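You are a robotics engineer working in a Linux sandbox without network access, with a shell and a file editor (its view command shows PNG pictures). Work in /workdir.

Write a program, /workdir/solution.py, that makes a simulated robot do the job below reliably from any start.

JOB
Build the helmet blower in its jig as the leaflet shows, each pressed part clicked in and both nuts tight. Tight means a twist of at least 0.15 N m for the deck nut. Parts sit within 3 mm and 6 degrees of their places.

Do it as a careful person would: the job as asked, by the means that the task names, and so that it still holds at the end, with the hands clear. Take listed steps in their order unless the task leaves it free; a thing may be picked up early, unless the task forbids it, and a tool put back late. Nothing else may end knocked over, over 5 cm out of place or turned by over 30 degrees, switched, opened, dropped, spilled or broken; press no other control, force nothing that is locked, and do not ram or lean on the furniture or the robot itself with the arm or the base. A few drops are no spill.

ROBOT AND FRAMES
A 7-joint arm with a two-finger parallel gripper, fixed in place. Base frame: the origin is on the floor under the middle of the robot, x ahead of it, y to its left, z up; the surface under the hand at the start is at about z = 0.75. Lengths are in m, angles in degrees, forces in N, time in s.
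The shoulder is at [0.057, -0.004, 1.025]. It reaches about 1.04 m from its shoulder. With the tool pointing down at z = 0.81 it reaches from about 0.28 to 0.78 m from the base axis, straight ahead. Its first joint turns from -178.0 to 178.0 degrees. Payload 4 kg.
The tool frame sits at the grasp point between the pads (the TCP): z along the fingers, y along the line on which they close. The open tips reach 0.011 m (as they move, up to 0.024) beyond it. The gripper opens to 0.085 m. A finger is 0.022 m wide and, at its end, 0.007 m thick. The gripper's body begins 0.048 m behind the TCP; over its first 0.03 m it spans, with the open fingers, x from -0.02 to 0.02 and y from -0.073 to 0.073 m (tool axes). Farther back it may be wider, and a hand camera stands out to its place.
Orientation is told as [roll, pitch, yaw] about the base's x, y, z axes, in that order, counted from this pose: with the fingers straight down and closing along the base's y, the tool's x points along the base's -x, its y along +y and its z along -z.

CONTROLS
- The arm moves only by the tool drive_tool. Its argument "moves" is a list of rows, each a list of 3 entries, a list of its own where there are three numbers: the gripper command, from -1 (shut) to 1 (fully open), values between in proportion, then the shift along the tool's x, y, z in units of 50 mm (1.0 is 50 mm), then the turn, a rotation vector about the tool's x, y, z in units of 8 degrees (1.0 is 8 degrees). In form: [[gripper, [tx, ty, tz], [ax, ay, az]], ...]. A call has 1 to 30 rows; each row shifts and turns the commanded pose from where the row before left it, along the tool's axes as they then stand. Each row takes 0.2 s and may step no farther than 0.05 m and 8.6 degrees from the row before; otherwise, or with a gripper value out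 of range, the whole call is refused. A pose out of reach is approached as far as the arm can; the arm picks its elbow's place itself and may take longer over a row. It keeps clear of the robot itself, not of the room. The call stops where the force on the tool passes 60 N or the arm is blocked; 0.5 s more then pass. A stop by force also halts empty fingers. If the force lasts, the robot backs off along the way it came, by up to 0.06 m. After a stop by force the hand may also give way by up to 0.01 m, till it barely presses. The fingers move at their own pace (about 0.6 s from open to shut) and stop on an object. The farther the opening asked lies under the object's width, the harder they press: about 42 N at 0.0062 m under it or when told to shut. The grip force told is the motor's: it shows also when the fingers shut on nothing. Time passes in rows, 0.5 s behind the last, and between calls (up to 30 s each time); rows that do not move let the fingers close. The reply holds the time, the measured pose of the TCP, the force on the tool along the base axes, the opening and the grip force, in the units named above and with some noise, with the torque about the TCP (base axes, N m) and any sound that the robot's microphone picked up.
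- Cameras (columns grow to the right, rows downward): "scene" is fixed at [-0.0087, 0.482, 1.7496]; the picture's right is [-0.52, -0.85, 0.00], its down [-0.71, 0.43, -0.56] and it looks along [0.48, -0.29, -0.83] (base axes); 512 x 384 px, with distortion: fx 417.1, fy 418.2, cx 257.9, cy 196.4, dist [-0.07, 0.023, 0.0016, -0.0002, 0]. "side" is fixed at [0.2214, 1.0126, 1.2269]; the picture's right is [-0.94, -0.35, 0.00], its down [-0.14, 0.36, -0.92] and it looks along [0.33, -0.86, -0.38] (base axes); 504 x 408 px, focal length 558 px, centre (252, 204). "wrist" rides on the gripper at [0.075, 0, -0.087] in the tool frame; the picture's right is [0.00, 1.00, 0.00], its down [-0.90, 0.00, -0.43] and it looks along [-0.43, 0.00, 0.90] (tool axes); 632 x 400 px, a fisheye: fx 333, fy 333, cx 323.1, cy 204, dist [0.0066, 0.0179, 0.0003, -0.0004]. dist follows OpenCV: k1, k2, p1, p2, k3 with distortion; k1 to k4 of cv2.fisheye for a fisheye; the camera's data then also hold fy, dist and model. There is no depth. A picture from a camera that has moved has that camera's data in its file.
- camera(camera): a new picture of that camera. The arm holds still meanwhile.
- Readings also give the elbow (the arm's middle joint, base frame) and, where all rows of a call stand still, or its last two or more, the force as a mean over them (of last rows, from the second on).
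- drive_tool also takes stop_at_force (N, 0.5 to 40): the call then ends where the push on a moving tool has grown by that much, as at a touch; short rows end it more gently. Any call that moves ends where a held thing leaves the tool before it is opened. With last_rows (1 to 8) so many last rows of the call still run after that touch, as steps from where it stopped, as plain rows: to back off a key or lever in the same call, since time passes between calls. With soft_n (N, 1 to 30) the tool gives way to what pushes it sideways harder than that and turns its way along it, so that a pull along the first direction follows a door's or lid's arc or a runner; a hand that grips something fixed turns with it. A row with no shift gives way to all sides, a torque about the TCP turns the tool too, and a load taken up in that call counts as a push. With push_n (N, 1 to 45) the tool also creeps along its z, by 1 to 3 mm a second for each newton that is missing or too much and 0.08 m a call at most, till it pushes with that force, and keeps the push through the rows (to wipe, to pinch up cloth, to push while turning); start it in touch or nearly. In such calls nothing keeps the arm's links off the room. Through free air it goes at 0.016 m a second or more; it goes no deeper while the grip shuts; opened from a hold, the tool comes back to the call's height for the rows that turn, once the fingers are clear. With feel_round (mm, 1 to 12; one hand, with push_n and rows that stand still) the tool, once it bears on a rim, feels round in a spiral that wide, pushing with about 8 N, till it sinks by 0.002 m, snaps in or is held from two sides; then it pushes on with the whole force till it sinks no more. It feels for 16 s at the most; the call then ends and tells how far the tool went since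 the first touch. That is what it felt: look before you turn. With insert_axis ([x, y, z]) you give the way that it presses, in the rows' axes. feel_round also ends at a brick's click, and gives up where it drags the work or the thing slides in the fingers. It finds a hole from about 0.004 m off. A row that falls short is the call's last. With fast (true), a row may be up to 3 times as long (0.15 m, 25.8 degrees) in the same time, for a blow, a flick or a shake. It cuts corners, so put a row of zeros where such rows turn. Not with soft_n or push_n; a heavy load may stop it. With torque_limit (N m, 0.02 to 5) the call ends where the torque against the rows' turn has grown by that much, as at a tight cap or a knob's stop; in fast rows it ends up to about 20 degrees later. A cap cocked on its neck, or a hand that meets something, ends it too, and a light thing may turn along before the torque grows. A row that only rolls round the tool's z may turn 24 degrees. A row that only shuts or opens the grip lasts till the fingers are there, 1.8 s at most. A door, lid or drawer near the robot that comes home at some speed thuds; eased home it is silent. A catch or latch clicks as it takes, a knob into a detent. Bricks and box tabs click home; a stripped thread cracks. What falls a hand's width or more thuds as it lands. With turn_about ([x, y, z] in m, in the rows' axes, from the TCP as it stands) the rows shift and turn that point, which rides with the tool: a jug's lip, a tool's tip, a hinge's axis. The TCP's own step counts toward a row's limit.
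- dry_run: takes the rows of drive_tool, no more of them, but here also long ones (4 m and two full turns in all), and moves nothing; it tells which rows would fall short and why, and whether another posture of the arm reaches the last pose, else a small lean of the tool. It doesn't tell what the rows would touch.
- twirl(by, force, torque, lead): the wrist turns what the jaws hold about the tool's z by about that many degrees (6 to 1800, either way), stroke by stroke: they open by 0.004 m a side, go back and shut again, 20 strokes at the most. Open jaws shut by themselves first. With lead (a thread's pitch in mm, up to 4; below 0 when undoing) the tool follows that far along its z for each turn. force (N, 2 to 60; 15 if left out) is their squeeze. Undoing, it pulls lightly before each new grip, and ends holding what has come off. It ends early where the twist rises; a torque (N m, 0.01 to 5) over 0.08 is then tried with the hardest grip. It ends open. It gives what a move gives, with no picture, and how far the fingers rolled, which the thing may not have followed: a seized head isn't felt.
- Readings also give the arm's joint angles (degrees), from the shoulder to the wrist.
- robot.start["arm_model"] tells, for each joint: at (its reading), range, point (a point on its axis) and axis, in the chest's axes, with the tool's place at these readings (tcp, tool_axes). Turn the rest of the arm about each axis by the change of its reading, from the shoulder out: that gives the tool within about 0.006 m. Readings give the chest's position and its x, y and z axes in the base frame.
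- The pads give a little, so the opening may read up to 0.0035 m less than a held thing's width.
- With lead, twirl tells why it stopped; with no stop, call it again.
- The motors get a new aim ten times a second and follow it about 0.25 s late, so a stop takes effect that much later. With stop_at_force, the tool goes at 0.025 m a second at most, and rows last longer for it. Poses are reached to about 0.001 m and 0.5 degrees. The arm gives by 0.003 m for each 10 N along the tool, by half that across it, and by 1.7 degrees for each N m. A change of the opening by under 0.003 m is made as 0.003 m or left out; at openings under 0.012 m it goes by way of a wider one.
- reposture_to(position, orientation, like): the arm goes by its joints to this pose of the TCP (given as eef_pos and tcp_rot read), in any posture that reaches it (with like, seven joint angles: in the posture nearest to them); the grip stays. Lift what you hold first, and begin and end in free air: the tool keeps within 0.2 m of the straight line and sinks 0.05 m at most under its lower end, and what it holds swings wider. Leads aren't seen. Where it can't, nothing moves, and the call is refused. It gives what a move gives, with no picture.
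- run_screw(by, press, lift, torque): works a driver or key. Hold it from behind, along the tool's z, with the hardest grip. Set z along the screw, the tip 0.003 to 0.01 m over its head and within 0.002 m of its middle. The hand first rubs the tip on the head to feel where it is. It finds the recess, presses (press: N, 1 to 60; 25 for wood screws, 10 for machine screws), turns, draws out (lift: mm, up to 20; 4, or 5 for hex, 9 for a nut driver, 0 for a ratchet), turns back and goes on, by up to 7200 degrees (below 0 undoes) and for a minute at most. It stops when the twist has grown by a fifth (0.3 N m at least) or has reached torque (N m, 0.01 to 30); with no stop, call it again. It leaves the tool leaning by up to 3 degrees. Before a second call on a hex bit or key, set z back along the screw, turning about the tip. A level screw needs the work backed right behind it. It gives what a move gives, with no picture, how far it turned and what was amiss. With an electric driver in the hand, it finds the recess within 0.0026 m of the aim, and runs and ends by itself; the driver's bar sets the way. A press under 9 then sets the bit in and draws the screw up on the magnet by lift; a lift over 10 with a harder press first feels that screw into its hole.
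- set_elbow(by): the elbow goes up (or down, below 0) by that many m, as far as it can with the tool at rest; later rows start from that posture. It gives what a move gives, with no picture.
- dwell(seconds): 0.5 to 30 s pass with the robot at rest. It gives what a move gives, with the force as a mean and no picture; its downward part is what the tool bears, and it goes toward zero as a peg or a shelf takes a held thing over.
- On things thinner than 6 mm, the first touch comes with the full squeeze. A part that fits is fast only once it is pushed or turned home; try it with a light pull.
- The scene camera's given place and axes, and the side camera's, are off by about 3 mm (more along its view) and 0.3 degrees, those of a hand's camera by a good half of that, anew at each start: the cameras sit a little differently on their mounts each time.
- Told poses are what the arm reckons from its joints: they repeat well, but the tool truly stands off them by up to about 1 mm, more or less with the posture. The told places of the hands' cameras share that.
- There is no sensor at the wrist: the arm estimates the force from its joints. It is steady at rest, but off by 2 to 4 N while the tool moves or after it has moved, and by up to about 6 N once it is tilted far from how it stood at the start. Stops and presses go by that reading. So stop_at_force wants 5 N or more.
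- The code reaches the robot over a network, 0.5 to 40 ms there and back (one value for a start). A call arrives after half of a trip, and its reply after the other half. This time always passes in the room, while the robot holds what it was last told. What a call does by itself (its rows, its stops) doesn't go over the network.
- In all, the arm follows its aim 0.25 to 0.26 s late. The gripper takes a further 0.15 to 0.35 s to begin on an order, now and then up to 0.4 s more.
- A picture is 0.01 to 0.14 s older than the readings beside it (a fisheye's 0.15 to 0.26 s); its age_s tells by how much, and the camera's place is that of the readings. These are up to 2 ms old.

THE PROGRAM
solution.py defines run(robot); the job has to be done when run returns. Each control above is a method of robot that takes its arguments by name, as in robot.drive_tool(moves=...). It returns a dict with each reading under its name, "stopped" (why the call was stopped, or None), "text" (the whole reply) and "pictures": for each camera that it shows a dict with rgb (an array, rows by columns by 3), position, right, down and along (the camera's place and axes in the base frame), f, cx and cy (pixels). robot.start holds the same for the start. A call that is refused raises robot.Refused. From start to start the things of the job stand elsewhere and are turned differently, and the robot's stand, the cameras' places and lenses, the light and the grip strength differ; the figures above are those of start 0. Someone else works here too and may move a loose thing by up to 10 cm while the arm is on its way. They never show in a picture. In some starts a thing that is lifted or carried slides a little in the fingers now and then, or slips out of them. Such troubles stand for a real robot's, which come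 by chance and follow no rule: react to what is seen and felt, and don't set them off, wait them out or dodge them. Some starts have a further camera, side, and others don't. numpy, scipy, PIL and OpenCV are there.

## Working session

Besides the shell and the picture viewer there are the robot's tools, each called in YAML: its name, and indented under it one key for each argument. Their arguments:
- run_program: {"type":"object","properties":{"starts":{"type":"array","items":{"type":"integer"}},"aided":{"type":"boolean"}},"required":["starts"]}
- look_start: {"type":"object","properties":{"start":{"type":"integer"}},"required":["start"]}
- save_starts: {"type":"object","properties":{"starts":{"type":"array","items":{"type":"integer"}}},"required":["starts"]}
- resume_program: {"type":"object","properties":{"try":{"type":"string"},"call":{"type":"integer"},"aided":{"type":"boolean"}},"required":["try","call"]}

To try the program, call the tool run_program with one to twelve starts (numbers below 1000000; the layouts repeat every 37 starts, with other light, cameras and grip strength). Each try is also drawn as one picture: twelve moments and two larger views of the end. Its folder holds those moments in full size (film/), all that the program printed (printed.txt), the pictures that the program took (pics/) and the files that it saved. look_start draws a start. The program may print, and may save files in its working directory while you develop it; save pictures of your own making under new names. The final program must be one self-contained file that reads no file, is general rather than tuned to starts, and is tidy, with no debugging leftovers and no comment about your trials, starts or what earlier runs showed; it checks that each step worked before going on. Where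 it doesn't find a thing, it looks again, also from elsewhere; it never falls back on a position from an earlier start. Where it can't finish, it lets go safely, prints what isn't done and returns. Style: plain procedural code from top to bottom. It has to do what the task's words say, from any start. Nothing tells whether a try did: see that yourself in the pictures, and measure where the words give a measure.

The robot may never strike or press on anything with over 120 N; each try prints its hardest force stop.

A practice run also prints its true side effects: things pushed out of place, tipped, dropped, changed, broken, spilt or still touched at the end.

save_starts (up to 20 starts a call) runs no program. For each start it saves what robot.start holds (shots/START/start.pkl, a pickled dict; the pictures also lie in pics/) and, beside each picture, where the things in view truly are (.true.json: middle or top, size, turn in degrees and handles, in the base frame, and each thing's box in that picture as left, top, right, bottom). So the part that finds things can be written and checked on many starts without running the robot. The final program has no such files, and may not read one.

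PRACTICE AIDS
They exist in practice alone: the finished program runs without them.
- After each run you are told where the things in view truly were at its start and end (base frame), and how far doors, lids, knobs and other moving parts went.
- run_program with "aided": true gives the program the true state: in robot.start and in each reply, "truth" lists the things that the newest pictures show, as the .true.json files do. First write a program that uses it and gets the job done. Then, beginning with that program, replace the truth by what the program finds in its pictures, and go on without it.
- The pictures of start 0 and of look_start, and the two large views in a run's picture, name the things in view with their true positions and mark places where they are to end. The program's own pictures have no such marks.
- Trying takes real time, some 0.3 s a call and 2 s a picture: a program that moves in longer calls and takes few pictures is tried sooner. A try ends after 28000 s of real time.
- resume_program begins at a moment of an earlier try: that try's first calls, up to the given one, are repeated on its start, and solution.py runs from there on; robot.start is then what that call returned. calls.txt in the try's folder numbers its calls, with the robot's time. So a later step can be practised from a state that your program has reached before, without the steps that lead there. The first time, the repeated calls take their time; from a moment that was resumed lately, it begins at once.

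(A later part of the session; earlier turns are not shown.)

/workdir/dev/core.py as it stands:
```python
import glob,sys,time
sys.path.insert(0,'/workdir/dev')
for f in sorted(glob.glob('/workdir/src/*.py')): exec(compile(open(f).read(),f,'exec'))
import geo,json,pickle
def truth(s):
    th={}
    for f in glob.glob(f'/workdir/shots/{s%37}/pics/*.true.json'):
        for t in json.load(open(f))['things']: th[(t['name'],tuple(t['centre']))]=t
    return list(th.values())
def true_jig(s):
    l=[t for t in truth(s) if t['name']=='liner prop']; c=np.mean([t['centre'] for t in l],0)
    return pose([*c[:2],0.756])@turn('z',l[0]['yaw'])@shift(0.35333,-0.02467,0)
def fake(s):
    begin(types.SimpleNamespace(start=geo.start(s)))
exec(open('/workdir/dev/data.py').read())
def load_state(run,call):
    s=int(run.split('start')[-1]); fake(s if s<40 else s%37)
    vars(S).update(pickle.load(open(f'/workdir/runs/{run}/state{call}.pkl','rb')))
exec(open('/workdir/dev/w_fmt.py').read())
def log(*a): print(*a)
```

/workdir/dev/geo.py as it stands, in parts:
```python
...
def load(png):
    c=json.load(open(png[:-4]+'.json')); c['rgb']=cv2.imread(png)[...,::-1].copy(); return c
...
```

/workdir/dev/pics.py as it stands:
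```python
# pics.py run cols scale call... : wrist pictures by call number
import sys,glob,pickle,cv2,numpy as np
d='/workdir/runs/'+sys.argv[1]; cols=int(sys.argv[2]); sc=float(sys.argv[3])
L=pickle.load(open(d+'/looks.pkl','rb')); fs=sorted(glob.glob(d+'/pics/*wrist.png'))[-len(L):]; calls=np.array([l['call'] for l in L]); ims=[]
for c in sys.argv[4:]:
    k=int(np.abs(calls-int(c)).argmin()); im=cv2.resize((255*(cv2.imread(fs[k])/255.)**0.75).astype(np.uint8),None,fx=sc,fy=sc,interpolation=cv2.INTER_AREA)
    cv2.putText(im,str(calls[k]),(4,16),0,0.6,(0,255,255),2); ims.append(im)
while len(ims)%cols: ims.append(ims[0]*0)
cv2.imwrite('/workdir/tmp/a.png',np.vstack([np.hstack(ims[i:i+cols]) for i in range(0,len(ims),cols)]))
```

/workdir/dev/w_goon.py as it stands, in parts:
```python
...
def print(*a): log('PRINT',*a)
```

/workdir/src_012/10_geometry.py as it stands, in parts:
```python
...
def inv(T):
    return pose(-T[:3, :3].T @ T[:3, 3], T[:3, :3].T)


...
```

View /workdir/tmp/a.png

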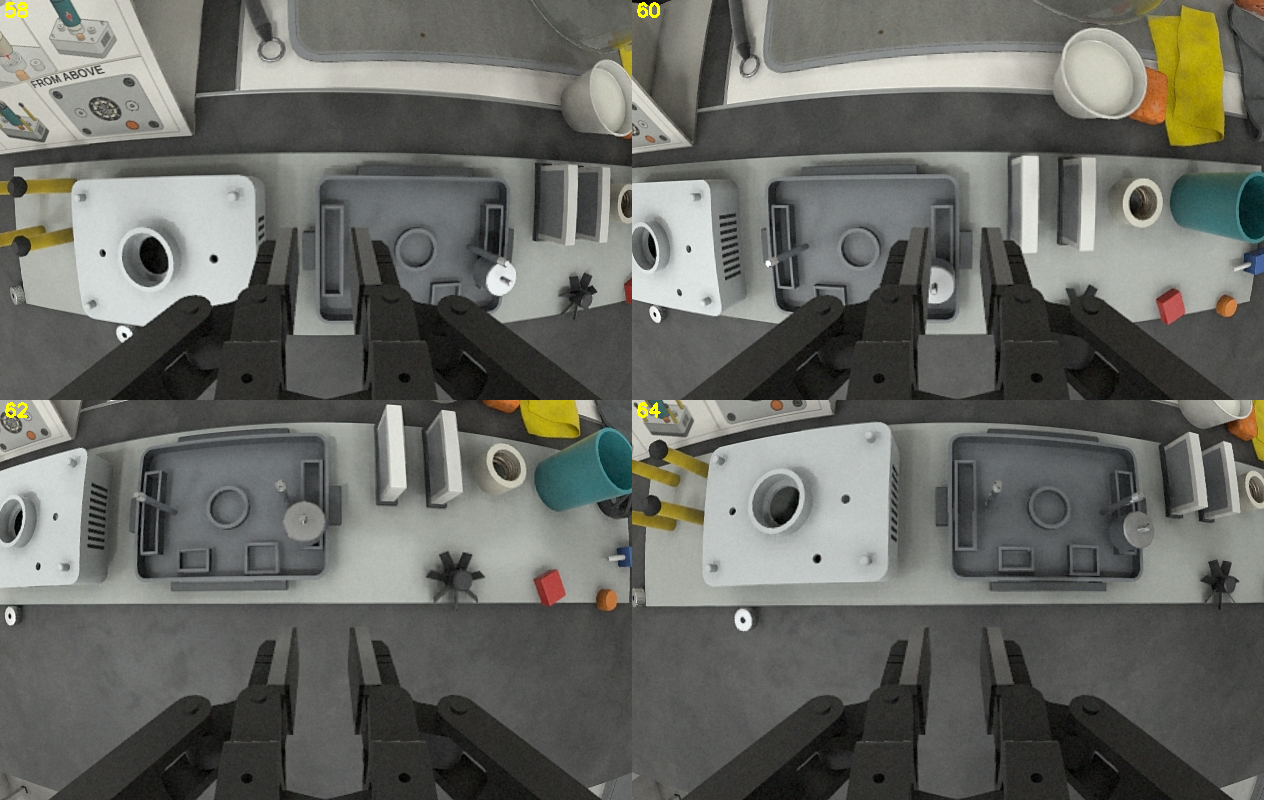

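```bash
cd /workdir && timeout 300 python3 dev/slips.py 011 012 2>&1 | cut -c1-260; ls runs | tr '\n' ' '; ls runs/012_start51 | tr '\n' ' '
```

```text
011_start38 198  timer HOME c0.6 w22 tipz dt 3.6 tool [ 244. -113.  134.] row 7 16 [([316.0, -136.0, 28.0], 0)]
011_start41 441  right nut HOME c2.7 w22  dt 4.8 tool [ 51.   1. 127.] row 13 18 [([57.0, -8.0, 81.0], 6), ([-432.0, 51.0, 6.0], 0)]
011_start42 344  right nut HOME c2.8 w22  dt 3.3 tool [ 51.  -0. 127.] row 8 18 [([69.0, 2.0, 79.0], 4), ([-450.0, 64.0, 2.0], 19)]
011_start47 301  deck HOME c1.4 w50 tipz4 dt 2.5 tool [-149.    0.  178.] row 5 11 [([-212.0, 1.0, 27.0], 0)]
011_start50 374  left nut HOME c2.4 w22 t dt 4.7 tool [-81.  -5. 139.] row 13 16 [([52.0, -1.0, 67.0], 0), ([-141.0, -15.0, 5.0], 0)]
011_start50 474  left nut park c4.1 w22 t dt 3.0 tool [ 222. -133.  144.] row 9 16 [([181.0, -104.0, 61.0], 90), ([177.0, -207.0, 57.0], 90)]
011_start67 70  motor HOME c1.2 w30 tipz dt 1.8 tool [-301. -170.   56.] row 1 16 [([-294.0, -167.0, 14.0], 0)]
012_start51 54  motor HOME c1.2 w30 tipz dt 3.5 tool [  2.  -0. 144.] row 8 11 [([67.0, -21.0, 37.0], 0)]
012_start51 440  deck HOME c1.4 w50 tipz4 dt 2.9 tool [-181.   -2.  177.] row 4 11 [([-212.0, -5.0, 29.0], 0)]
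012_start51 462  deck HOME c1.4 w50 tipz4 dt 2.3 tool [-213.   -3.  170.] row 3 11 [([-214.0, -5.0, 29.0], 0)]
012_start51 503  deck HOME c1.4 w50 tipz4 dt 36.7 tool [  1.   1. 101.] row 1 3} [([-0.0, 0.0, 47.0], 0)]
012_start51 1204  prop 3 park c4.2 w13 tip dt 2.4 tool [ 125. -140.   72.] row 4 23 [([69.0, 47.0, 105.0], 0), ([144.0, -125.0, 2.0], 89)]
003_start0 004_start16 005_start16 006_start0 006_start10 006_start23 006_start7 007_start10 007_start23 007_start7 008_start0 008_start1 008_start10 008_start11 008_start15 008_start19 008_start22 008_start26 008_start29 008_start30 008_start32 008_start4 009_start11 009_start16 010_start11 011_start38 011_start39 011_start40 011_start41 011_start42 011_start43 011_start45 011_start46 011_start47 011_start49 011_start50 011_start67 012_start44 012_start51 012_start53 012_start54 012_start55 012_start57 012_start58 012_start60 012_start61 012_start62 012_start64 012_start65 calls.txt calls_full.txt film film.png log.txt looks.pkl pics printed.txt solution.py state1020.pkl state1043.pkl state118.pkl state1265.pkl state215.pkl state318.pkl state350.pkl state390.pkl state42.pkl state428.pkl state503.pkl state798.pkl state887.pkl state911.pkl state942.pkl state971.pkl state999.pkl 
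```

```bash
cd /workdir && sed -n 438,450p runs/011_start41/calls_full.txt | cut -c1-330; python3 - <<'E'
import pickle,numpy as np
for r,c in (('011_start41',441),('011_start42',344)):
    L=pickle.load(open(f'/workdir/runs/{r}/looks.pkl','rb'))
    for l in L:
        if c<l['call']<c+30:
            tr=l['truth']; tr=tr['things'] if isinstance(tr,dict) else tr
            J=np.linalg.inv(l['jig'])
            print(r,l['call'],[(np.round((J[:3,:3]@t['centre']+J[:3,3])*1e3).tolist(),t.get('tilt')) for t in tr if t['name']=='deck nut'])
E
python3 dev/pics.py 011_start41 2 1 445 447 449 451
```

```text
438 drive_tool {'moves': 3} 788.1 [0.523, -0.1303, 0.8482] [-0.1, -3.0, -135.3] [0.7, -2.0, 0.1] [0.05, -0.24, 0.04] 0.0212 26.7 [-41.1, 45.7, -45.7, 92.9, 38.9, 60.4, 27.1] | mean force: [0.25, -1.66, 0.05]
439 camera {'camera': 'wrist'}  | taken
440 drive_tool {'moves': 3} 789.8 [0.5233, -0.1299, 0.8682] [-0.1, -2.7, -135.8] [-0.4, 0.9, -6.4] [-0.26, -0.54, -0.24] 0.0212 36.8 [-41.8, 44.0, -46.7, 91.8, 37.1, 62.5, 28.2] | 
441 drive_tool {'moves': 18} 792.8 [0.522, -0.1302, 0.8835] [0.5, -0.2, 140.8] [0.1, -1.9, -1.5] [0.14, -0.04, 0.05] 0.0128 0.1 [-32.9, 36.1, -27.4, 92.5, 19.3, 56.6, -40.0] | stopped in row 13: the held thing left the tool; the commanded pose is now the measured one
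442 drive_tool {'moves': 3} 793.9 [0.5218, -0.1305, 0.8834] [0.6, -0.3, 140.8] [0.1, -1.7, -1.3] [0.1, -0.06, -0.09] 0.0128 0.2 [-32.9, 36.1, -27.3, 92.5, 19.3, 56.7, -40.1] | mean force: [0.16, -1.76, -1.32]
443 drive_tool {'moves': 4} 795.2 [0.5222, -0.1304, 0.9144] [0.5, -0.2, 140.7] [-0.5, -0.4, -1.4] [-0.11, -0.12, 0.04] 0.0128 0.1 [-33.3, 33.7, -28.0, 90.0, 17.7, 61.1, -38.7] | 
444 drive_tool {'moves': 10} 797.8 [0.542, -0.0503, 0.9273] [0.1, 22.2, 179.7] [0.0, -0.6, 0.3] [0.17, -0.01, 0.04] 0.0128 0.0 [-36.2, 23.3, -37.6, 112.2, 27.2, 28.9, -18.3] | mean force: [0.05, -0.57, 0.48]
445 camera {'camera': 'wrist'}  | taken
446 drive_tool {'moves': 6} 799.5 [0.5418, -0.2107, 0.9259] [-0.1, 21.9, 179.9] [-1.2, -1.6, -0.3] [0.23, -0.15, -0.03] 0.0128 0.0 [-60.9, 32.5, -45.8, 102.2, 24.6, 35.2, 6.1] | mean force: [-1.29, -2.02, -0.06]
447 camera {'camera': 'wrist'}  | taken
448 drive_tool {'moves': 5} 801.1 [0.422, -0.2108, 0.9261] [0.0, 21.9, 179.9] [0.1, -0.5, -0.9] [0.09, -0.04, -0.12] 0.0128 0.2 [-85.4, 24.3, -58.5, 119.3, 18.5, 29.5, 17.9] | mean force: [-0.25, -0.68, -0.44]
449 camera {'camera': 'wrist'}  | taken
450 drive_tool {'moves': 6} 802.9 [0.422, -0.0502, 0.9266] [-0.1, 21.8, 180.0] [-0.4, -0.7, -0.6] [0.07, -0.06, -0.03] 0.0128 0.1 [-60.7, 10.6, -54.7, 130.6, 15.0, 22.1, -4.7] | mean force: [-0.27, -0.14, -0.53]
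011_start41 445 [([57.0, -8.0, 81.0], 6), ([-432.0, 51.0, 6.0], 0)]
011_start41 447 [([57.0, -8.0, 81.0], 6), ([-432.0, 51.0, 6.0], 0)]
011_start41 449 [([57.0, -8.0, 81.0], 6), ([-432.0, 51.0, 6.0], 0)]
011_start41 451 [([57.0, -8.0, 81.0], 6), ([-432.0, 51.0, 6.0], 0)]
011_start41 453 [([57.0, -8.0, 81.0], 6), ([-432.0, 51.0, 6.0], 0)]
011_start41 455 [([57.0, -8.0, 81.0], 6), ([-432.0, 51.0, 6.0], 0)]
011_start41 457 [([57.0, -8.0, 81.0], 6), ([-432.0, 51.0, 6.0], 0)]
011_start41 459 [([57.0, -8.0, 81.0], 6), ([-432.0, 51.0, 6.0], 0)]
011_start41 461 [([57.0, -8.0, 81.0], 6), ([-432.0, 51.0, 6.0], 0)]
011_start41 463 [([57.0, -8.0, 81.0], 6), ([-432.0, 51.0, 6.0], 0)]
011_start41 465 [([57.0, -8.0, 81.0], 6), ([-432.0, 51.0, 6.0], 0)]
011_start41 467 [([57.0, -8.0, 81.0], 6), ([-432.0, 51.0, 6.0], 0)]
011_start41 469 [([57.0, -8.0, 81.0], 6), ([-432.0, 51.0, 6.0], 0)]
011_start42 348 [([69.0, 2.0, 79.0], 4), ([-450.0, 64.0, 2.0], 19)]
011_start42 350 [([69.0, 2.0, 79.0], 4), ([-450.0, 64.0, 2.0], 19)]
011_start42 352 [([69.0, 2.0, 79.0], 4), ([-450.0, 64.0, 2.0], 19)]
011_start42 354 [([69.0, 2.0, 79.0], 4), ([-450.0, 64.0, 2.0], 19)]
011_start42 356 [([69.0, 2.0, 79.0], 4), ([-450.0, 64.0, 2.0], 19)]
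011_start42 358 [([69.0, 2.0, 79.0], 4), ([-450.0, 64.0, 2.0], 19)]
011_start42 360 [([69.0, 2.0, 79.0], 4), ([-450.0, 64.0, 2.0], 19)]
011_start42 362 [([69.0, 2.0, 79.0], 4), ([-450.0, 64.0, 2.0], 19)]
011_start42 364 [([69.0, 2.0, 79.0], 4), ([-450.0, 64.0, 2.0], 19)]
011_start42 366 [([69.0, 2.0, 79.0], 4), ([-450.0, 64.0, 2.0], 19)]
011_start42 368 [([69.0, 2.0, 79.0], 4), ([-450.0, 64.0, 2.0], 19)]
011_start42 370 [([69.0, 2.0, 79.0], 4), ([-450.0, 64.0, 2.0], 19)]
011_start42 372 [([69.0, 2.0, 79.0], 4), ([-450.0, 64.0, 2.0], 19)]
```

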